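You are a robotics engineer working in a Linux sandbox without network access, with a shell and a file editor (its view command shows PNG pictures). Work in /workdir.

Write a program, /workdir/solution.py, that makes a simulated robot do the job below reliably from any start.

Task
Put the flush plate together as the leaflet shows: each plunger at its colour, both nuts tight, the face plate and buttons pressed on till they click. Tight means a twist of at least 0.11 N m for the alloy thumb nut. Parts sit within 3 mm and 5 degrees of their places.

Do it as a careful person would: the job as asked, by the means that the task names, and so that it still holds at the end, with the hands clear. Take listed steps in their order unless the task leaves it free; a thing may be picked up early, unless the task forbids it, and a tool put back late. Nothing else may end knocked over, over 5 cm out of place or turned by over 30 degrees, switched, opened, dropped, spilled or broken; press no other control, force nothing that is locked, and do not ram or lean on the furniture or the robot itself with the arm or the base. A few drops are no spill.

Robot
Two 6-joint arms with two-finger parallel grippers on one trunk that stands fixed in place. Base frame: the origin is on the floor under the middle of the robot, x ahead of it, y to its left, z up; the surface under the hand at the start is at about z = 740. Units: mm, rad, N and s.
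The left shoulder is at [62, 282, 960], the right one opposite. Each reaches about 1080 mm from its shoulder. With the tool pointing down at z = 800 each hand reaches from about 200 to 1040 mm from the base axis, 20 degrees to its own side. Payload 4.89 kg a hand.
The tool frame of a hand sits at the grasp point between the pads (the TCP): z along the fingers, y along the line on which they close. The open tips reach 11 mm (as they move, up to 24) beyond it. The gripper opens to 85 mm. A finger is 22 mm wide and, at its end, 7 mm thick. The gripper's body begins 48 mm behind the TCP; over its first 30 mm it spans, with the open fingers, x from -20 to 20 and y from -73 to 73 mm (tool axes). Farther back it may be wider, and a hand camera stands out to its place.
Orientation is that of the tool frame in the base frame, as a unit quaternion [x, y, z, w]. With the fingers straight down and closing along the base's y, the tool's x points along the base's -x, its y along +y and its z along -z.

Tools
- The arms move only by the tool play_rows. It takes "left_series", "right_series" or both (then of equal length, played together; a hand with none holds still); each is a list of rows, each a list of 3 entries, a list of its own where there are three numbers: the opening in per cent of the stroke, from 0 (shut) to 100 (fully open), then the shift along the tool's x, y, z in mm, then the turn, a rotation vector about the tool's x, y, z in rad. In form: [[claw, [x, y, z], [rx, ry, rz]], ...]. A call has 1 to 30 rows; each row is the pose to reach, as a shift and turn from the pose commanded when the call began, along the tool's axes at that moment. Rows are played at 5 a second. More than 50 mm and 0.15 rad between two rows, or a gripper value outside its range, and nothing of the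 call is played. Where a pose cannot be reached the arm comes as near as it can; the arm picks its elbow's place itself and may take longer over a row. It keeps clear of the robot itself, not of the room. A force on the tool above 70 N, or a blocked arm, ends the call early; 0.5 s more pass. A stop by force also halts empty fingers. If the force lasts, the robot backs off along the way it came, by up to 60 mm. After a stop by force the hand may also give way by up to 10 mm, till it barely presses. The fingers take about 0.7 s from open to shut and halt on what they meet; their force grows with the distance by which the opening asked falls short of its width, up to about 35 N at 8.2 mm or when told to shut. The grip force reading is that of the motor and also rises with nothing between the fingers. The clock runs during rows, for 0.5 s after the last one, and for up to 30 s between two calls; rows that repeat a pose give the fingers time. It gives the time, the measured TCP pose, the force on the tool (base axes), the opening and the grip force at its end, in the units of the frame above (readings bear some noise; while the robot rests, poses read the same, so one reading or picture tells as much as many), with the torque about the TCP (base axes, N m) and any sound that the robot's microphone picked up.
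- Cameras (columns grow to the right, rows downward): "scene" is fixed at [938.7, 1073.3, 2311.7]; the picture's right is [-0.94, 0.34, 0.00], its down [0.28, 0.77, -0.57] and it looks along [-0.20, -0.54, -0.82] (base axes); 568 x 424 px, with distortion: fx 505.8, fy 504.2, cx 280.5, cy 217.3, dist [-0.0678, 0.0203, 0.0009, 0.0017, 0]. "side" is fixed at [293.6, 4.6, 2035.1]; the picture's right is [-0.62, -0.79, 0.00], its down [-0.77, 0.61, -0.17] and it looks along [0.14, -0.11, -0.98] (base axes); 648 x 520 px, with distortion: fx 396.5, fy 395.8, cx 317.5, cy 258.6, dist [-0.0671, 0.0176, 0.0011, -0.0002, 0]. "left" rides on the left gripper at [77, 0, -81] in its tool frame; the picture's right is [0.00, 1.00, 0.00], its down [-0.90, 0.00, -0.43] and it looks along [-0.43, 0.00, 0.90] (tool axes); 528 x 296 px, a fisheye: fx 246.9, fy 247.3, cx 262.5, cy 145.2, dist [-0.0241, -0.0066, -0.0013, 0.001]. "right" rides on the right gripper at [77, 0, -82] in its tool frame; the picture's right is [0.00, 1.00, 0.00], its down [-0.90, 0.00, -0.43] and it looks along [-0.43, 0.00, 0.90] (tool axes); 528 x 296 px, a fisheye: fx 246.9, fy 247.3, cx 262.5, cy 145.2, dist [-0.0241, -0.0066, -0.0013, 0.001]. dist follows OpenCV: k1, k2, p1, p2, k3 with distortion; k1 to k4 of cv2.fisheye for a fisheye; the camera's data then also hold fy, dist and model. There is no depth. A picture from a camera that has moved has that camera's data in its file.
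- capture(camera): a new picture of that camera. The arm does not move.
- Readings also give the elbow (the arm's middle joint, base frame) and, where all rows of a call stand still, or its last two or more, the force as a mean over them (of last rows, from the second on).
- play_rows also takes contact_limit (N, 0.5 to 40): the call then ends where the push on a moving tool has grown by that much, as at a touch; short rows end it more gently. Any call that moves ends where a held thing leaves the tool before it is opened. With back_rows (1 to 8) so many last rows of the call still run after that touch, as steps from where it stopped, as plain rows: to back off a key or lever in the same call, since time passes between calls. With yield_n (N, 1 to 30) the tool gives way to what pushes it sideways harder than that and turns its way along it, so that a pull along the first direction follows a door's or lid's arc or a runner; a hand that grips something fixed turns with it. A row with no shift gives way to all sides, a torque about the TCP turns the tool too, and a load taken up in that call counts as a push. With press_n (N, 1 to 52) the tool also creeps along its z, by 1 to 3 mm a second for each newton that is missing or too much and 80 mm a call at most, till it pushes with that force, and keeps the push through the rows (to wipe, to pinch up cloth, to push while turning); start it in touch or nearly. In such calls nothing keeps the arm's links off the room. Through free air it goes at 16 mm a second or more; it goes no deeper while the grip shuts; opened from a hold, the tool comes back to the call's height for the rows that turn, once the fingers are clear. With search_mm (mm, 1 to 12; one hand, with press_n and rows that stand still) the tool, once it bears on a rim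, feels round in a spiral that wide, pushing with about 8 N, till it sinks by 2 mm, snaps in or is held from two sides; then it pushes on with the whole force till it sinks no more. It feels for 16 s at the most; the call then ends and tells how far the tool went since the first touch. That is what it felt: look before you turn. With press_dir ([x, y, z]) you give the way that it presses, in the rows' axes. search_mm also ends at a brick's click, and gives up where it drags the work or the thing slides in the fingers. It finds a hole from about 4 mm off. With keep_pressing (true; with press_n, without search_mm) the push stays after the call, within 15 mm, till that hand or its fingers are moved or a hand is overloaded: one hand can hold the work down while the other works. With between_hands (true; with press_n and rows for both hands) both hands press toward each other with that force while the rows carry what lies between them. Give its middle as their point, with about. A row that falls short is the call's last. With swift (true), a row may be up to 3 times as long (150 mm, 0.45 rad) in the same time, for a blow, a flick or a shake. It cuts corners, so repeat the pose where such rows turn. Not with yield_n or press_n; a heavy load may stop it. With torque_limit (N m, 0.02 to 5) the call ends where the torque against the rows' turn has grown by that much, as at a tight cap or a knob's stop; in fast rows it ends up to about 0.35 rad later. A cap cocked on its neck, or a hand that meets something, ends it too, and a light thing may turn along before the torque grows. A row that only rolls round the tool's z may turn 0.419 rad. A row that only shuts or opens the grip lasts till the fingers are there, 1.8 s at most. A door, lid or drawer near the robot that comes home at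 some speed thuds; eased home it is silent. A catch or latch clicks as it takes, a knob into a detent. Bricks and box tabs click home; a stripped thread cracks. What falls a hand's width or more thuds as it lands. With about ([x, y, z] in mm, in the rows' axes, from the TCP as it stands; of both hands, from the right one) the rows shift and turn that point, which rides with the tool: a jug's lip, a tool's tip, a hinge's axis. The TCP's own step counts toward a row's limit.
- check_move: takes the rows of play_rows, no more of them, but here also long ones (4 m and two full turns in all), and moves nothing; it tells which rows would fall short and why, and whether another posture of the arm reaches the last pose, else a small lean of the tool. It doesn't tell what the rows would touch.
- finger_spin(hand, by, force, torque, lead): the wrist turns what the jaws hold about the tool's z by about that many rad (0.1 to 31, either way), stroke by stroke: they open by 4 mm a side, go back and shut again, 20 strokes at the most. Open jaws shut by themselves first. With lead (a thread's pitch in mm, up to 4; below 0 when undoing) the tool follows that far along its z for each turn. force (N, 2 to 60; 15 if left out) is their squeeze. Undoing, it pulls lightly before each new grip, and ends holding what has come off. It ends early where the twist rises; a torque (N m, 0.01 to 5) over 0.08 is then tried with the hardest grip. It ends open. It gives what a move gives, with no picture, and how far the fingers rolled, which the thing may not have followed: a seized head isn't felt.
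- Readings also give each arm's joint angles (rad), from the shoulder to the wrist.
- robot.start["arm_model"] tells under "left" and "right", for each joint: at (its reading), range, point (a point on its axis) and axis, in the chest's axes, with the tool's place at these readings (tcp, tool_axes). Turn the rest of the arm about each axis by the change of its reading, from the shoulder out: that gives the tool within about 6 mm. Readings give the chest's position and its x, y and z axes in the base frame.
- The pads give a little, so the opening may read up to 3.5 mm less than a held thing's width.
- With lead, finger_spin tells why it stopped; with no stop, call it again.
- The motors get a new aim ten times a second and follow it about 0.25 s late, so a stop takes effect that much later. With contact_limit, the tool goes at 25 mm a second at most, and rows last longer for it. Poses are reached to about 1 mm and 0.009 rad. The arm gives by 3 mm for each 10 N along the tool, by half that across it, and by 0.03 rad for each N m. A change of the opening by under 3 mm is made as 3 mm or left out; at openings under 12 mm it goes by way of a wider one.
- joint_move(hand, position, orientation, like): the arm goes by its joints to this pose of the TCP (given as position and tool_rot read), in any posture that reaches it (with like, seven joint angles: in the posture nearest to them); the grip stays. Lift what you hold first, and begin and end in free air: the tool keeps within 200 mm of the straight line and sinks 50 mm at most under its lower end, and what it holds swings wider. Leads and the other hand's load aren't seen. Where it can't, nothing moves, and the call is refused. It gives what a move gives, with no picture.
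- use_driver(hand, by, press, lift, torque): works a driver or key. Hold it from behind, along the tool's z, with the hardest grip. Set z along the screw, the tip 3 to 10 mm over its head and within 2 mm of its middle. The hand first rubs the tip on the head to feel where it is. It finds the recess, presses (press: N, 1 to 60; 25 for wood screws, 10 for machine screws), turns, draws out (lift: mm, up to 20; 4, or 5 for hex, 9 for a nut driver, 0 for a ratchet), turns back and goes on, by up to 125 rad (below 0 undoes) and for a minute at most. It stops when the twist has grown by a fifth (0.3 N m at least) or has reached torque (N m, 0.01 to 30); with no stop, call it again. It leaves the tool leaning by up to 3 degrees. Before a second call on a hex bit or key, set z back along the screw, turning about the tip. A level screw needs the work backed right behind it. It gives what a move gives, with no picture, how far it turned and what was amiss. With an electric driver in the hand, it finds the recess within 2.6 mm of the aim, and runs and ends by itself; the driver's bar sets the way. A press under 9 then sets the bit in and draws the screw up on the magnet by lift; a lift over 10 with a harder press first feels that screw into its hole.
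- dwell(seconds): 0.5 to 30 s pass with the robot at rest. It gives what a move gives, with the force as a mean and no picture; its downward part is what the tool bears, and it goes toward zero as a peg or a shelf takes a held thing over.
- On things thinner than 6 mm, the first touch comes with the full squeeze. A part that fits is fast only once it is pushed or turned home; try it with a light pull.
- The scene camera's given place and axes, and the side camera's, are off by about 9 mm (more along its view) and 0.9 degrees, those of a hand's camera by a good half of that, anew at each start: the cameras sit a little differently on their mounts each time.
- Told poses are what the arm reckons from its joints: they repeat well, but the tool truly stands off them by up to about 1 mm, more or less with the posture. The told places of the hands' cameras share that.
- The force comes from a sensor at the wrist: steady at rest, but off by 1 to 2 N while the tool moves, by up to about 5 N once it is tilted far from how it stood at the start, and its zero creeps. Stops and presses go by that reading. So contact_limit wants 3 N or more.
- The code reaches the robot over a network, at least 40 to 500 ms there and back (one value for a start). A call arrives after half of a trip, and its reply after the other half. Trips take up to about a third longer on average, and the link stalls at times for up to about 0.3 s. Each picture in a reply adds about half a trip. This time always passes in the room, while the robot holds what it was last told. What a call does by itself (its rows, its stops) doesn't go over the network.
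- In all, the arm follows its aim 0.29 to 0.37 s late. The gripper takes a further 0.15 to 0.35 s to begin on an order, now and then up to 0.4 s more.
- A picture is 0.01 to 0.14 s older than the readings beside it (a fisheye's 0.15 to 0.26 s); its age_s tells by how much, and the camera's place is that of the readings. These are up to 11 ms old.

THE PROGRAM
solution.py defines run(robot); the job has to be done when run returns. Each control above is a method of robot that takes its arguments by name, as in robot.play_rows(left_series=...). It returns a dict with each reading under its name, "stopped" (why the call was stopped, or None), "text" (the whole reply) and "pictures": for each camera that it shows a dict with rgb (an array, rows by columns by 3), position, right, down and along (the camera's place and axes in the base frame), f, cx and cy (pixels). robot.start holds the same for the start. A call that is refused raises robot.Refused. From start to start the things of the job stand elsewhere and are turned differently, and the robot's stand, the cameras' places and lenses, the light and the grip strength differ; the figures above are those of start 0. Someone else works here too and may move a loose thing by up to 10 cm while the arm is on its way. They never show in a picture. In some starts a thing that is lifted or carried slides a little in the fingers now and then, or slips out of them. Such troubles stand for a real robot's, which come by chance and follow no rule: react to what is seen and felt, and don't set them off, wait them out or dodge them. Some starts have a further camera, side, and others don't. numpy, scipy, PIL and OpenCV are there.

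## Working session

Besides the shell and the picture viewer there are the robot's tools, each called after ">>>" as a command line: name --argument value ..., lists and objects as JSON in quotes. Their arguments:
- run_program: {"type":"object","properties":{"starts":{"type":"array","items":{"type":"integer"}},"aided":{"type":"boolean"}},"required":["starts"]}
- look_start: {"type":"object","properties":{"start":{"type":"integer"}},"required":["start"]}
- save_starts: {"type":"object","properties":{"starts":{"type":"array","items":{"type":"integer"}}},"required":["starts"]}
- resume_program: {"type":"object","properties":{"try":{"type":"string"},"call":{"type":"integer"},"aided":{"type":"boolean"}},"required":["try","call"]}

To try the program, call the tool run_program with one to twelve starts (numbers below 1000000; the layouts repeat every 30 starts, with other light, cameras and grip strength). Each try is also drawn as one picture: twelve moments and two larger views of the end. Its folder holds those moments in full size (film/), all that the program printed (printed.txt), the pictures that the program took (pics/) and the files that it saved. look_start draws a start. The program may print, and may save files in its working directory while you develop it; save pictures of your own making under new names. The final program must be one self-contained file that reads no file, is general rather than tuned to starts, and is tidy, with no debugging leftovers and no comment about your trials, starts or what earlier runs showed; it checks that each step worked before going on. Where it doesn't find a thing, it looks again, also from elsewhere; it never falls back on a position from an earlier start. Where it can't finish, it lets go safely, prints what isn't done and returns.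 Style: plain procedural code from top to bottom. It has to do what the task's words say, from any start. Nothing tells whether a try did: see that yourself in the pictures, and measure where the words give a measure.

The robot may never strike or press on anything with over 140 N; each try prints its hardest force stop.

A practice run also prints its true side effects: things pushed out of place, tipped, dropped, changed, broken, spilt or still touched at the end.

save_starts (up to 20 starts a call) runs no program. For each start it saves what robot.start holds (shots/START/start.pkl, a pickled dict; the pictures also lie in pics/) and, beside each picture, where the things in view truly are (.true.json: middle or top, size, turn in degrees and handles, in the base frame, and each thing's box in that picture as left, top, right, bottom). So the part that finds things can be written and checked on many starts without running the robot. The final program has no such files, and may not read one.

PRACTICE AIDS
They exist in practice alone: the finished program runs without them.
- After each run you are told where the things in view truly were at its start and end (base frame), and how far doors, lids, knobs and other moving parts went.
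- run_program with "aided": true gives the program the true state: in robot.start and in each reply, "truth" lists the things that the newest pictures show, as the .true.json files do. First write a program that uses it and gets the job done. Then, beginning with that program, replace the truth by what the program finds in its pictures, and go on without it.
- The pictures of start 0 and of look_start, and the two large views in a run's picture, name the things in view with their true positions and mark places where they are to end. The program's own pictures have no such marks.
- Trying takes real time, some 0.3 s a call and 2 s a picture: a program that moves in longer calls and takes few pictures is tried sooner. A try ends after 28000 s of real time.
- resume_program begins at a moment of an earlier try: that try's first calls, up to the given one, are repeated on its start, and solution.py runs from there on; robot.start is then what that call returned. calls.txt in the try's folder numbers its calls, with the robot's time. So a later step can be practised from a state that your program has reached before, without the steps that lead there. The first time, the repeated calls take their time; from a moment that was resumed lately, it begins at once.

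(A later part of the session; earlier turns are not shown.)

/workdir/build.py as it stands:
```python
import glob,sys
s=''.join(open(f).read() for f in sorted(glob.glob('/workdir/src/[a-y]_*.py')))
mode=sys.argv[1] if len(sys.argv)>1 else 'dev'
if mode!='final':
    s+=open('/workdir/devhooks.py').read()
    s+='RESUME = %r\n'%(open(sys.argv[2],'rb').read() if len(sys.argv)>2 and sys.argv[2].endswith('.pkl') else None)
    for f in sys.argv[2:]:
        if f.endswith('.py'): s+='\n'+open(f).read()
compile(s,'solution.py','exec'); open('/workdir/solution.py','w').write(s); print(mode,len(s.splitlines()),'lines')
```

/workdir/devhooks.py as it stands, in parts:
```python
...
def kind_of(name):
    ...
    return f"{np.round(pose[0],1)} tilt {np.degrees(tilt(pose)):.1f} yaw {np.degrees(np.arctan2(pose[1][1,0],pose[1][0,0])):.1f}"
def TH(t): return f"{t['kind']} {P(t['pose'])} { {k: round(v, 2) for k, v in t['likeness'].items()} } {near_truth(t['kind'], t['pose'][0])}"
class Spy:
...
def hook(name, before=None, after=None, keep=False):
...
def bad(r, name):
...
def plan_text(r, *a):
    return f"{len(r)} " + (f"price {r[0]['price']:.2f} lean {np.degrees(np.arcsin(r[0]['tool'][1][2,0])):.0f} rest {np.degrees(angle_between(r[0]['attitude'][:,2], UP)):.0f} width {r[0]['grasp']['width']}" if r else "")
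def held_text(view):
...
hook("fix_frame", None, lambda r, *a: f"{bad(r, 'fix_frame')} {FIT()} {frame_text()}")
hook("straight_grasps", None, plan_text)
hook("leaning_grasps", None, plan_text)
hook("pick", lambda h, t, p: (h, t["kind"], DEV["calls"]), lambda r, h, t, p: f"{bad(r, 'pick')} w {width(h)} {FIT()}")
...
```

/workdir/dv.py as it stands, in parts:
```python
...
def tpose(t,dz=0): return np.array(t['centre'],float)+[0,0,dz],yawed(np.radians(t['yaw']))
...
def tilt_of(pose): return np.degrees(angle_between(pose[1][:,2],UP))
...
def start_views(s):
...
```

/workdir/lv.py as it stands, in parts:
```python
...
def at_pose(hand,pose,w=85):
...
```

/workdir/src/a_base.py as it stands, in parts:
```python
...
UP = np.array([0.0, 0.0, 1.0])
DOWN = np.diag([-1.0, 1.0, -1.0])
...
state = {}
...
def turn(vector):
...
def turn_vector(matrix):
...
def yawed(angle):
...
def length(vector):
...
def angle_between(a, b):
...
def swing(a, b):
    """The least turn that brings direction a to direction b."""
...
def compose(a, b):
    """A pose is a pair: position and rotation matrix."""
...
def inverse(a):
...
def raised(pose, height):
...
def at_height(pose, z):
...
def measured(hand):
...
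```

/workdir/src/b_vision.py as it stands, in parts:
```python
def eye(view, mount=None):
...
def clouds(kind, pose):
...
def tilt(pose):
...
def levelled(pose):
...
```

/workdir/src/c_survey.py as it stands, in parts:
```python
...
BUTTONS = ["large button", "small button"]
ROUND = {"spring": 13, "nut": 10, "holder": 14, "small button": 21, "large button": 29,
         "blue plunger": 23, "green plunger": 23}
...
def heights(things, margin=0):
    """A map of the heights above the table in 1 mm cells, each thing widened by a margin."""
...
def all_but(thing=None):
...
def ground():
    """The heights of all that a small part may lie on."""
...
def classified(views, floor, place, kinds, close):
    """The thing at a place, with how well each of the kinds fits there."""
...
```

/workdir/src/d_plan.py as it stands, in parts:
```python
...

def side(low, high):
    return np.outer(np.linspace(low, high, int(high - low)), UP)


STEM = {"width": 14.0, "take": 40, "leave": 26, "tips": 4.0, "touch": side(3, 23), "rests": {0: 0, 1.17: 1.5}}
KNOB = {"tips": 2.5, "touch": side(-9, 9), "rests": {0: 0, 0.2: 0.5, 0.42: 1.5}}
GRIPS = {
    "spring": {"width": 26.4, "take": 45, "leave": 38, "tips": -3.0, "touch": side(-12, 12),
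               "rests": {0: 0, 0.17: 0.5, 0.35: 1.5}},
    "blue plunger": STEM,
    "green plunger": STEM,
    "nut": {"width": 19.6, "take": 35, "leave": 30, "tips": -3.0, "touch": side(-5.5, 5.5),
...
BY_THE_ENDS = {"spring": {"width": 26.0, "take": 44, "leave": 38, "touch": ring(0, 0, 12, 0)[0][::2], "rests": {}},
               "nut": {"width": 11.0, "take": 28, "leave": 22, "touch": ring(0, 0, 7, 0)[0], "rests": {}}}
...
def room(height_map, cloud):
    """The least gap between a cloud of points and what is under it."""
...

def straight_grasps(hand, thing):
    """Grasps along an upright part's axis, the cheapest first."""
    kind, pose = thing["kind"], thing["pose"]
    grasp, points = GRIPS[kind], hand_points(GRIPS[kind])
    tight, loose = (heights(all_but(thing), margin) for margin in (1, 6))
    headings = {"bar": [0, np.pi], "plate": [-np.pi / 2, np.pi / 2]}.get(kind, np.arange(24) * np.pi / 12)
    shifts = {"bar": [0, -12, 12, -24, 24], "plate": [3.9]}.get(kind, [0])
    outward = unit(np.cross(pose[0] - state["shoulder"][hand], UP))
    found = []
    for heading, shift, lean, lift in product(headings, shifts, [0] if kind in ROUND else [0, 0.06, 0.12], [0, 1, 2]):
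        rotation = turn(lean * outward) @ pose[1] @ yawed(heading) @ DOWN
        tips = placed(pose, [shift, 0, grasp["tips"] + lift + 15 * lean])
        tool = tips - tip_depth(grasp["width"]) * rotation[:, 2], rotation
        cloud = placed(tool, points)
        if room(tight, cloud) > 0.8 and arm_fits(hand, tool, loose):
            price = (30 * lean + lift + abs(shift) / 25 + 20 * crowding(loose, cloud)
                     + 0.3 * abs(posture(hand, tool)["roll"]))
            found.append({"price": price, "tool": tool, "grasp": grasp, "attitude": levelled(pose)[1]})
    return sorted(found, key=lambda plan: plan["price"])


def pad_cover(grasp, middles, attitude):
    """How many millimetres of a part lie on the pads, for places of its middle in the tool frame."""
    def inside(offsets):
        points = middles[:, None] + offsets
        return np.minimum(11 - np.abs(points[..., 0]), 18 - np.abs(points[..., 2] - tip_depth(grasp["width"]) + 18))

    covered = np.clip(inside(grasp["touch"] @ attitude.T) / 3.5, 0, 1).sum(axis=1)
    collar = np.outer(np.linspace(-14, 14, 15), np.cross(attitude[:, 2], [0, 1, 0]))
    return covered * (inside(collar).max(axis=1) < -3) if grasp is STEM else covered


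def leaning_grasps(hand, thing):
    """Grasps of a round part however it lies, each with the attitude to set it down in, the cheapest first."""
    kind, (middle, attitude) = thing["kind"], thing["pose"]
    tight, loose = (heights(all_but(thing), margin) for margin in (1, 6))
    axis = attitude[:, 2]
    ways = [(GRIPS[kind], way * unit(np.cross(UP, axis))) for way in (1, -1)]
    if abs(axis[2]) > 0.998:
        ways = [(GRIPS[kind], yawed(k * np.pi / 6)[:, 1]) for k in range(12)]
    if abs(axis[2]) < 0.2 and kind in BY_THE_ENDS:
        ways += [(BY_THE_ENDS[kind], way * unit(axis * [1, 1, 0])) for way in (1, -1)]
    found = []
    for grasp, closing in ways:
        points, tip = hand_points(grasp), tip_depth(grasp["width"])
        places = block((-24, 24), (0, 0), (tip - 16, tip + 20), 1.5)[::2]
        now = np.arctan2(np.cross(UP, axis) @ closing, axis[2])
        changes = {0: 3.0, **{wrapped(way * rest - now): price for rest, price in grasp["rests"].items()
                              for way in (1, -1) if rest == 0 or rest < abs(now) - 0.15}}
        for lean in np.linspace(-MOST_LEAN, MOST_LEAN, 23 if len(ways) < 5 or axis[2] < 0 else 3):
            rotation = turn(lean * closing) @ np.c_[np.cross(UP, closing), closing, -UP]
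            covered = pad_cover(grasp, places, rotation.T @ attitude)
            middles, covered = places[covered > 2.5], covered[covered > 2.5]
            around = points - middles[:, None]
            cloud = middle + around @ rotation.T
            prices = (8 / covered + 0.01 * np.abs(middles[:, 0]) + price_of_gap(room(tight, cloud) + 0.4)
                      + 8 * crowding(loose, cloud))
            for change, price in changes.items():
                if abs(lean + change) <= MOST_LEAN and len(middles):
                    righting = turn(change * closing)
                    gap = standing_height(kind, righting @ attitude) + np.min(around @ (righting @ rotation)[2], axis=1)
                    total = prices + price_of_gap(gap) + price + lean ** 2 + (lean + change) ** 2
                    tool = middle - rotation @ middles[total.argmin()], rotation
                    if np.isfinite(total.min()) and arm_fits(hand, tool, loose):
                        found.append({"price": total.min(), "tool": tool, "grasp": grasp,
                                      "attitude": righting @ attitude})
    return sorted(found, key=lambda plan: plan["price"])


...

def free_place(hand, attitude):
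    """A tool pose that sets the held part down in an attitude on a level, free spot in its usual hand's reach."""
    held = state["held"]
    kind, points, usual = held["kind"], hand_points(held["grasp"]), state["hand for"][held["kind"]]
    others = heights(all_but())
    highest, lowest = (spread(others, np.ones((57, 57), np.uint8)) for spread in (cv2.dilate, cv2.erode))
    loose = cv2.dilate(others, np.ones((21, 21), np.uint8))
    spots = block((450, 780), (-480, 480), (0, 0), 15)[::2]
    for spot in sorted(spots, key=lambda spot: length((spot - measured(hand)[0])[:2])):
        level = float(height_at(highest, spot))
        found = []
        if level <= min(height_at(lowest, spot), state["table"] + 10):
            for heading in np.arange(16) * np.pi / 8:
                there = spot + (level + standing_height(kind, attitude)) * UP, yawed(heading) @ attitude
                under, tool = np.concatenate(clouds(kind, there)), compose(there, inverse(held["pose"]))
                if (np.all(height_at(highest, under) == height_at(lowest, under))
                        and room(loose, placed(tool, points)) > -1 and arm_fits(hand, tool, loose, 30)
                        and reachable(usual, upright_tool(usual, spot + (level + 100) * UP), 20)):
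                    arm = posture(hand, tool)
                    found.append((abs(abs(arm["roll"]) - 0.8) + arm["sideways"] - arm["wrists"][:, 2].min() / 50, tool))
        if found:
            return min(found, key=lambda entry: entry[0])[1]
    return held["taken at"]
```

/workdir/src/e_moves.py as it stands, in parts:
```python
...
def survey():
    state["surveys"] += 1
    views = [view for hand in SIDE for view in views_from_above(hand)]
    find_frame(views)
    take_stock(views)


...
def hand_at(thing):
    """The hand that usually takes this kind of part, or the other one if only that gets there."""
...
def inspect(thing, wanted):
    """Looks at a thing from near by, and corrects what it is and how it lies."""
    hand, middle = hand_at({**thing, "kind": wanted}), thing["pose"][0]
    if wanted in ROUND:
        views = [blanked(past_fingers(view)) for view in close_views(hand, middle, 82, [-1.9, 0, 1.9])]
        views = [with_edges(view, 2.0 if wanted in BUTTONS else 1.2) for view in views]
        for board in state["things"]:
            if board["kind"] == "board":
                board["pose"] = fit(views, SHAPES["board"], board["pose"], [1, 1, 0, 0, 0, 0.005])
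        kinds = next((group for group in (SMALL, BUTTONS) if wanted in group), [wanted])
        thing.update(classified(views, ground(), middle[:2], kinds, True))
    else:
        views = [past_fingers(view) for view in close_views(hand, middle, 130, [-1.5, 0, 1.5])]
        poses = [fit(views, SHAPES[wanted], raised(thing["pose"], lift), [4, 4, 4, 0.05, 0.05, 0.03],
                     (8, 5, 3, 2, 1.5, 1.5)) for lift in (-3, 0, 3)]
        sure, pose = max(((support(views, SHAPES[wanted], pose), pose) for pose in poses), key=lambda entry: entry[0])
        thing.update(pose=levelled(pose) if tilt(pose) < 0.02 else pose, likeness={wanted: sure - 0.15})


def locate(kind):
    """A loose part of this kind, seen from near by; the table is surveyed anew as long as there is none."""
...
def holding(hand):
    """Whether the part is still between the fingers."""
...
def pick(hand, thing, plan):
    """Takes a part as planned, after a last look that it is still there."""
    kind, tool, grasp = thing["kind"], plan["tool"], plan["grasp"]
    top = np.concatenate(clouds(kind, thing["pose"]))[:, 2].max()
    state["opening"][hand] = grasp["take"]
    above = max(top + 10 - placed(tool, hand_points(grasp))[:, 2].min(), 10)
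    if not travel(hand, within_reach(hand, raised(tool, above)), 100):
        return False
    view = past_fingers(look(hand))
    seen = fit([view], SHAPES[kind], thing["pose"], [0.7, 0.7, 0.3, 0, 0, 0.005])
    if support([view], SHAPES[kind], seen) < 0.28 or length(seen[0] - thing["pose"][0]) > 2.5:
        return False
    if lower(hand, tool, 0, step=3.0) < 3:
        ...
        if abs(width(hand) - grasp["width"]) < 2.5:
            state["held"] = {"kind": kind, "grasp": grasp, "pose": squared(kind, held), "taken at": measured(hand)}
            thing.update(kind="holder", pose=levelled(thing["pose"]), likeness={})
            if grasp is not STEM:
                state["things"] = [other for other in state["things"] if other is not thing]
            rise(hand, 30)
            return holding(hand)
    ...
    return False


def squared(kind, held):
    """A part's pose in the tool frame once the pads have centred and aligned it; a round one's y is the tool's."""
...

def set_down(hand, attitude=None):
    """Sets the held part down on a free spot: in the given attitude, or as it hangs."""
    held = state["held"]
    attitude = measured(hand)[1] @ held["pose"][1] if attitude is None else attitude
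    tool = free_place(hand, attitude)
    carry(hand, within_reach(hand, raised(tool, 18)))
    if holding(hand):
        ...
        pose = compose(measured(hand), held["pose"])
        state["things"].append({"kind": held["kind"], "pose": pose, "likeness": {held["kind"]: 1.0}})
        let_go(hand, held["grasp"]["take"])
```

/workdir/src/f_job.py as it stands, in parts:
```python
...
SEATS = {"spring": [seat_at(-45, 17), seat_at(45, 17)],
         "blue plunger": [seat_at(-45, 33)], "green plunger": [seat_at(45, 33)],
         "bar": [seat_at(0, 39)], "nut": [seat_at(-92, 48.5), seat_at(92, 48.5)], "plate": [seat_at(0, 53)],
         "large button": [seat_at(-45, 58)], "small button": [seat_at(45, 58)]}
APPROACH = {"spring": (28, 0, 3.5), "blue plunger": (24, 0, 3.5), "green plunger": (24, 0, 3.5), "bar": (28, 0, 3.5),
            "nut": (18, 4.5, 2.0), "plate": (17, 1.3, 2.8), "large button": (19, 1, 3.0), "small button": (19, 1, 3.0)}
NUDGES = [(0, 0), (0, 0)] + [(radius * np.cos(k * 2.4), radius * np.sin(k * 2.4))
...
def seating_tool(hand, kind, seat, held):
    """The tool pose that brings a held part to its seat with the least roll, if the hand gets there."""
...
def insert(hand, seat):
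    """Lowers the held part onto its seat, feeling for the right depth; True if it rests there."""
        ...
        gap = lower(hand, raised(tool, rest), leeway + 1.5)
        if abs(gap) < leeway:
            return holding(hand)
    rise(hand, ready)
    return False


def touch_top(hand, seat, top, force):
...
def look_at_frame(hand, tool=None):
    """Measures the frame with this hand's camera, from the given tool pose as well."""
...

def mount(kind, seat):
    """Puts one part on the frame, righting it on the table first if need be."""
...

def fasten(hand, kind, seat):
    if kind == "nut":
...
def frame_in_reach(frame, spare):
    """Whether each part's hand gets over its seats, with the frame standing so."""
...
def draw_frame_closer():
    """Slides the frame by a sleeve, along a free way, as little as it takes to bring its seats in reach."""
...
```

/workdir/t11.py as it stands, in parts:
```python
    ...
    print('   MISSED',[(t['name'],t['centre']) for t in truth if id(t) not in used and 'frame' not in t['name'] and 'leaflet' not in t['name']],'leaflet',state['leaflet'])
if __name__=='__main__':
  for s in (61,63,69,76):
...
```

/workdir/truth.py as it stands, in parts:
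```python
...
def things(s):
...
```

```bash
cd /workdir; cp -r src /tmp/src_013; python3 - <<'E'
def sub(f,a,b,n=1):
    s=open(f).read(); assert s.count(a)>=1,(f,a); assert n!=1 or s.count(a)==1,(f,a,s.count(a)); open(f,'w').write(s.replace(a,b))
D='src/d_plan.py'
sub(D,'def side(low, high):','def shaft(low, high):')
sub(D,'"touch": side(','"touch": shaft(',0)
sub(D,'''KNOB = {''','''FOOT = {"width": 12.0, "take": 38, "touch": shaft(-23, -4), "rests": {}}
KNOB = {''')
sub(D,'''def straight_grasps(hand, thing):''','''def straight_grasps(hand, thing, others):''')
sub(D,'''def leaning_grasps(hand, thing):
    """Grasps of a round part however it lies, each with the attitude to set it down in, the cheapest first."""''',
'''def leaning_grasps(hand, thing, others):
    """Grasps of a round part however it lies, each with the tool's attitude to set it down in, the cheapest first."""''')
sub(D,'heights(all_but(thing), margin)','heights(others, margin)',0)
sub(D,'''            found.append({"price": price, "tool": tool, "grasp": grasp, "attitude": levelled(pose)[1]})''',
'''            found.append({"price": price, "tool": tool, "grasp": grasp, "ending": swing(pose[1][:, 2], UP) @ rotation})''')
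sub(D,'''return covered * (inside(collar).max(axis=1) < -3) if grasp is STEM else covered''','''return covered * (inside(collar).max(axis=1) < -3) if grasp is STEM or grasp is FOOT else covered''')
sub(D,'''    if abs(axis[2]) < 0.2 and kind in BY_THE_ENDS:''','''    elif GRIPS[kind] is STEM:
        ways += [(FOOT, closing) for _, closing in ways]
    elif abs(axis[2]) < 0.2 and kind in BY_THE_ENDS:''')
sub(D,'''23 if len(ways) < 5 or axis[2] < 0 else 3)''','''3 if axis[2] > 0.998 else 23)''')
sub(D,'''                        found.append({"price": total.min(), "tool": tool, "grasp": grasp,
                                      "attitude": righting @ attitude})''','''                        found.append({"price": total.min(), "tool": tool, "grasp": grasp,
                                      "ending": righting @ rotation})''')
sub(D,'''def free_place(hand, attitude):
    """A tool pose that sets the held part down in an attitude on a level, free spot in its usual hand's reach."""
    held = state["held"]
''','''def free_place(hand, rotation):
    """A tool pose, leaning like the given one, that sets the held part down on a level, free spot."""
    held = state["held"]
    attitude = rotation @ held["pose"][1]
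''')
E_='src/e_moves.py'
sub(E_,'''            state["held"] = {"kind": kind, "grasp": grasp, "pose": squared(kind, held), "taken at": measured(hand)}
            thing.update(kind="holder", pose=levelled(thing["pose"]), likeness={})
            if grasp is not STEM:
                state["things"] = [other for other in state["things"] if other is not thing]
''','''            state["held"] = {"kind": kind, "hand": hand, "grasp": grasp, "pose": squared(kind, held),
                             "taken at": measured(hand), "felt": thing.get("felt")}
            state["things"] = [other for other in state["things"] if other is not thing]
            if grasp is STEM and tilt(thing["pose"]) < 0.3:
                state["things"].append({"kind": "holder", "pose": raised(levelled(thing["pose"]), -12), "likeness": {}})
''')
sub(E_,'''def set_down(hand, attitude=None):
    """Sets the held part down on a free spot: in the given attitude, or as it hangs."""
    held = state["held"]
    attitude = measured(hand)[1] @ held["pose"][1] if attitude is None else attitude
    tool = free_place(hand, attitude)
''','''def set_down(hand, rotation):
    """Sets the held part down on a free spot, with the tool leaning so."""
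    held = state["held"]
    tool = free_place(hand, rotation)
''')
sub(E_,'''        state["things"].append({"kind": held["kind"], "pose": pose, "likeness": {held["kind"]: 1.0}})''',
'''        state["things"].append({"kind": held["kind"], "pose": pose, "likeness": {held["kind"]: 1.0},
                                "felt": held["felt"]})''')
sub(E_,'''        thing.update(classified(views, ground(), middle[:2], kinds, True))
''','''        top = thing["pose"][1][:, 2]
        thing.update(classified(views, ground(), middle[:2], kinds, True))
        position, rotation = thing["pose"]
        if thing["kind"] == "nut" and (rotation[:, 2] @ top < 0 if thing.get("felt") else rotation[2, 2] < -0.5):
            thing["pose"] = position, rotation @ DOWN
''')
sub(E_,'''    """Looks at a thing from near by, and corrects what it is and how it lies."""''','''    """Looks at a thing from near by, and corrects what it is and how it lies.

    A nut that lies flat is taken to be the right way up unless it was felt on a stud not to be."""''')
F='src/f_job.py'
sub(F,'"plate": (17, 1.3, 2.8)','"plate": (17, 3.8, 2.2)')
sub(F,'''        if abs(gap) < leeway:
            return holding(hand)
''','''        if abs(gap) < leeway:
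            return holding(hand)
        if gap < 0 and kind == "nut":
            state["held"].update(pose=compose(state["held"]["pose"], (np.zeros(3), DOWN)), felt=True)
            break
''')
s=open(F).read()
a=s.index('def mount(kind, seat):'); b=s.index('def fasten(')
s=s[:a]+'''def best_plan(taker, thing, seat, failed):
    """A grasp that hasn't failed yet, if possible one that leads straight to the seat.

    Where the neighbours leave no room, first the doubtful and then all round ones are left to be felt for."""
    kind, pose = thing["kind"], thing["pose"]
    for least in (0, 0.5, 2):
        others = [other for other in all_but(thing) if other["kind"] not in ROUND or "likeness" not in other
                  or max(other["likeness"].values(), default=1) >= least]
        plans = straight_grasps(taker, thing, others) if kind not in ROUND or tilt(pose) < 0.01 else []
        for plan in plans:
            held = squared(kind, compose(inverse(plan["tool"]), pose))
            plan["direct"] = taker == state["hand for"][kind] and seating_tool(taker, kind, seat, held) is not None
        plans.sort(key=lambda plan: not plan["direct"])
        for plan in plans + (leaning_grasps(taker, thing, others) if kind in ROUND else []):
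            misses = [compose(inverse(tool), plan["tool"]) for tool in failed]
            if all(length(shift) > 6 or length(turn_vector(rotation)) > 0.3 for shift, rotation in misses):
                return plan
    return None


def mount(kind, seat):
    """Puts one part on the frame, righting it on the table first if need be."""
    hand, failed = state["hand for"][kind], []
    for _ in range(16):
        if state["stale"]:
            survey()
        if not frame_in_reach(state["frame"], 3):
            draw_frame_closer()
        if kind == "plate" and not look_at_frame(hand):
            state["stale"] = True
            continue
        thing = locate(kind)
        if thing is None:
            return False
        taker = hand_at(thing)
        plan = best_plan(taker, thing, seat, failed)
        state["clicked"] = False
        if plan is None:
            state["stale"], failed = True, []
        elif not pick(taker, thing, plan):
            failed.append(plan["tool"])
        elif not plan.get("direct"):
            set_down(taker, plan["ending"])
        elif not insert(hand, seat):
            if holding(hand):
                set_down(hand, measured(hand)[1])
        elif fasten(hand, kind, seat):
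            state["mounted"].append((kind, seat))
            return True
        else:
            return False
    return False


'''+s[b:]
open(F,'w').write(s)
sub(E_,'''    state["surveys"] += 1
    views''','''    state.update(surveys=state["surveys"] + 1, stale=False)
    views''')
sub('devhooks.py','''rest {np.degrees(angle_between(r[0]['attitude'][:,2], UP)):.0f}''','''end {np.degrees(np.arcsin(r[0]['ending'][2,0])):.0f}''')
sub('devhooks.py','''hook("straight_grasps", None, plan_text)
hook("leaning_grasps", None, plan_text)''','''hook("best_plan", None, lambda r, *a: plan_text([r]) + f" direct {r.get('direct')}" if r else f"{bad(r, 'no plan')}")''')
E
cat > t15.py <<'E'
from lv import *
def truth_things(s,rng):
    T=TR.things(s); out=[]
    for t in T:
        k=kind_of(t['name'])
        if k is None: continue
        if k=='frame': state['frame']=tpose(t,-27); continue
        p=tpose(t)
        if k=='board':
            p=at_height(p,740)
            if 'parts' in t['name']:
                for x in (-75,75): out.append({'kind':'holder','pose':(p[0]+np.array([-20,x,19]),np.eye(3)),'likeness':{}})
        out.append({'kind':k,'pose':p,'likeness':{k:1},'tilt':t['tilt']})
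    out=[t for t in out if not(t['kind']=='holder' and any('plunger' in o['kind'] and length((o['pose'][0]-t['pose'][0])[:2])<12 for o in out))]
    state['things']=out
    B=heights([t for t in out if t['kind']=='board'])
    for t in out:
        if t.get('tilt',0)>2 and t['kind'] in ROUND:
            best=[]
            for a in np.arange(36)*np.pi/18:
                R=yawed(a)@turn([0,np.radians(t['tilt']),0]); c=np.concatenate(clouds(t['kind'],(t['pose'][0],R)))
                best.append((abs(room(B,c))+0.01*rng.random(),R))
            t['pose']=(t['pose'][0],min(best,key=lambda e:e[0])[1])
    f=state['frame'][0]; state['leaflet']=(f[0]+190,f[1]-210,f[1]+210)
    state['hand for']={k:'right' if k in BUTTONS+['plate'] else 'left' for k in SEATS}
sl=lambda R: round(np.degrees(np.arcsin(R[2,0])))
if __name__=='__main__':
  rng=np.random.default_rng(0)
  for s in range(30):
    start_views(s); truth_things(s,rng)
    if not frame_in_reach(state['frame'],3): state['frame']=state['frame'][0]-[75,0,0],state['frame'][1]
    for th in sorted(state['things'],key=lambda t:list(SEATS).index(t['kind']) if t['kind'] in SEATS else 0):
        k=th['kind']
        if k not in GRIPS: continue
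        hand=hand_at(th); t0=time.time()
        p=best_plan(hand,th,SEATS[k][0],[]); t1=time.time()
        keep=state['things']=[t for t in state['things'] if t is not th]
        if 'plunger' in k and th['tilt']<20: keep.append({'kind':'holder','pose':raised(th['pose'],-12),'likeness':{}})
        if not p: print(s,k,th['tilt'],'NONE'); continue
        if p.get('direct'):
            if p['price']>1.5: print(s,k,'straight',round(p['price'],2))
            continue
        held=squared(k,compose(inverse(p['tool']),th['pose'])); at_pose(hand,p['tool'])
        state['held']={'kind':k,'grasp':p['grasp'],'pose':held,'taken at':None}
        goal=free_place(hand,p['ending'])
        print(s,k,th['tilt'],'cost',round(p['price'],2),'w',p['grasp']['width'],'lean',sl(p['tool'][1]),'->',goal and sl(goal[1]),'rest',round(tilt_of((0,p['ending']@held[1]))),'to',goal and (goal[0]-p['tool'][0]).round(),round(t1-t0,1),round(time.time()-t1,1),flush=True)
E
python3 t15.py
```

```text
0 spring 90 cost 4.04 w 26.0 lean 0 -> 0 rest 90 to [-30. -27.  -0.] 1.1 0.0
0 small button 20 cost 0.77 w 41.6 lean 10 -> -10 rest 0 to [ -4. -42.  -7.] 0.4 0.1
1 spring 90 cost 1.92 w 26.4 lean 45 -> -45 rest 0 to [ -9. -16.   0.] 1.3 0.0
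1 spring 90 cost 2.87 w 26.4 lean 56 -> -25 rest 10 to [-37.  -4.   1.] 1.3 0.1
1 nut 0 cost 1.55 w 19.6 lean 0 -> 0 rest 0 to [ 6. 35.  0.] 0.2 0.1
2 nut 0 cost 1.55 w 19.6 lean 0 -> 0 rest 0 to [-25.  -4.   0.] 0.2 0.0
3 nut 29 cost 3.32 w 19.6 lean 40 -> 11 rest 0 to [-9. 40. -3.] 0.3 0.0
3 nut 41 cost 2.01 w 19.6 lean 5 -> -22 rest 14 to [ -5. -26.   0.] 0.3 0.0
3 small button 24 cost 0.79 w 41.6 lean 15 -> -9 rest 0 to [-42.  17.  -8.] 0.4 0.1
4 spring 90 cost 2.0 w 26.4 lean -35 -> 55 rest 0 to [-23.  18.  -3.] 1.2 0.0
4 nut 29 cost 1.65 w 19.6 lean 5 -> -10 rest 14 to [  4. -21.  -0.] 0.3 0.0
4 small button 6 cost 0.71 w 41.6 lean 5 -> -1 rest 0 to [-60.  -2. -10.] 0.4 0.1
5 nut 31 cost 4.1 w 19.6 lean -10 -> 7 rest 14 to [ -2. -61.   5.] 0.3 0.0
6 large button 12 cost 0.72 w 58.0 lean 5 -> -7 rest 0 to [-6. 51. -7.] 0.4 0.1
7 nut 42 cost 2.13 w 19.6 lean 5 -> -23 rest 14 to [-31. -15.   0.] 0.4 0.0
8 large button 11 cost 0.72 w 58.0 lean 5 -> -6 rest 0 to [ 85. -21.   3.] 0.4 0.1
8 small button 19 cost 0.76 w 41.6 lean -10 -> 9 rest 0 to [69.  0.  3.] 0.4 0.1
9 blue plunger 110 cost 2.58 w 14.0 lean 15 -> -28 rest 67 to [-125.   -4.   10.] 0.2 0.2
9 small button 19 cost 0.76 w 41.6 lean -10 -> 9 rest 0 to [-44.  -3.  -6.] 0.4 0.1
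10 spring 90 cost 1.92 w 26.4 lean -45 -> 45 rest 0 to [-9. 15.  0.] 1.2 0.0
10 plate 0 cost 0.16 w 37.6 lean 0 -> 0 rest 0 to [-319.   -3.   -9.] 0.0 0.7
12 spring 24 cost 0.6 w 26.4 lean -20 -> 4 rest 0 to [  1. -91.  -4.] 0.5 0.1
12 spring 0 cost 2.42 w 26.4 lean 56 -> 56 rest 0 to [139.  -6.   8.] 0.4 0.1
12 small button 20 cost 0.77 w 41.6 lean 10 -> -10 rest 0 to [  2. -45.  -6.] 0.4 0.1
13 large button 15 cost 0.74 w 58.0 lean 10 -> -5 rest 0 to [-0. 61. -8.] 0.3 0.1
14 spring 90 cost 2.38 w 26.4 lean 45 -> -45 rest 0 to [-17. -14.   4.] 1.2 0.0
15 spring 23 cost 0.59 w 26.4 lean -20 -> 3 rest 0 to [-24.  -1.  -4.] 0.5 0.0
16 spring 24 cost 0.6 w 26.4 lean -20 -> 4 rest 0 to [-34.  -1.  -4.] 0.6 0.0
16 nut 90 cost 3.73 w 11.0 lean 0 -> 0 rest 90 to [-25.   1.  -0.] 0.7 0.1
16 small button 20 cost 0.77 w 41.6 lean 10 -> -10 rest 0 to [23. 67.  3.] 0.4 0.1
17 spring 23 cost 0.57 w 26.4 lean 15 -> -8 rest 0 to [-3. 27. -4.] 0.6 0.1
18 spring 90 cost 4.03 w 26.0 lean 0 -> 0 rest 90 to [-28.  -9.  -0.] 1.2 0.1
18 small button 25 cost 0.81 w 41.6 lean -15 -> 10 rest 0 to [ -3. -48.  -7.] 0.4 0.1
19 spring 25 cost 0.6 w 26.4 lean -15 -> 10 rest 0 to [-29.  -0.  -3.] 0.5 0.1
19 nut 90 cost 4.13 w 19.6 lean 51 -> -11 rest 29 to [ 31. -38.   9.] 0.7 0.0
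19 small button 25 cost 0.81 w 41.6 lean -15 -> 10 rest 0 to [-46.   1.  -7.] 0.4 0.1
20 spring 90 cost 2.53 w 26.4 lean 40 -> -40 rest 10 to [-53.  32.  -2.] 1.1 0.1
21 nut 90 cost 3.1 w 19.6 lean -10 -> 51 rest 29 to [-67.  11.  -1.] 0.7 0.0
22 spring 90 cost 1.92 w 26.4 lean 45 -> -45 rest 0 to [-72. -68.   0.] 1.3 0.1
22 nut 90 cost 4.19 w 11.0 lean 0 -> 0 rest 90 to [-8. 31. -0.] 0.7 0.0
23 blue plunger 3 cost 0.49 w 14.0 lean 0 -> 0 rest 0 to [61. -4. -0.] 0.2 0.1
23 green plunger 110 cost 2.58 w 14.0 lean 15 -> -28 rest 67 to [ -3. -10.  10.] 0.2 0.0
24 nut 30 cost 1.78 w 19.6 lean 30 -> 0 rest 0 to [-23.   3.  -2.] 0.3 0.0
24 large button 15 cost 0.74 w 58.0 lean -10 -> 5 rest 0 to [-56.   4.  -7.] 0.4 0.1
25 nut 43 cost 1.96 w 19.6 lean 20 -> -8 rest 14 to [ -1. -31.  -2.] 0.3 0.1
25 large button 15 cost 0.74 w 58.0 lean 10 -> -5 rest 0 to [-57.   7.  -8.] 0.5 0.1
26 spring 90 cost 1.92 w 26.4 lean 45 -> -45 rest 0 to [-3. 14.  0.] 1.3 0.0
26 small button 24 cost 0.79 w 41.6 lean 15 -> -9 rest 0 to [ -6. -47.  -8.] 0.4 0.1
27 spring 90 cost 1.92 w 26.4 lean 45 -> -45 rest 0 to [-13. -12.   0.] 1.5 0.1
27 small button 15 cost 0.74 w 41.6 lean 10 -> -5 rest 0 to [-40.  -8.  -5.] 0.5 0.1
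29 nut 90 cost 3.04 w 19.6 lean 56 -> -6 rest 29 to [ -6. -22.   3.] 1.3 0.1
29 large button 13 cost 0.72 w 58.0 lean 5 -> -8 rest 0 to [ 33. -86.   3.] 0.6 0.3
```

```bash
cd /workdir; python3 build.py
```

```text
dev 1530 lines
```

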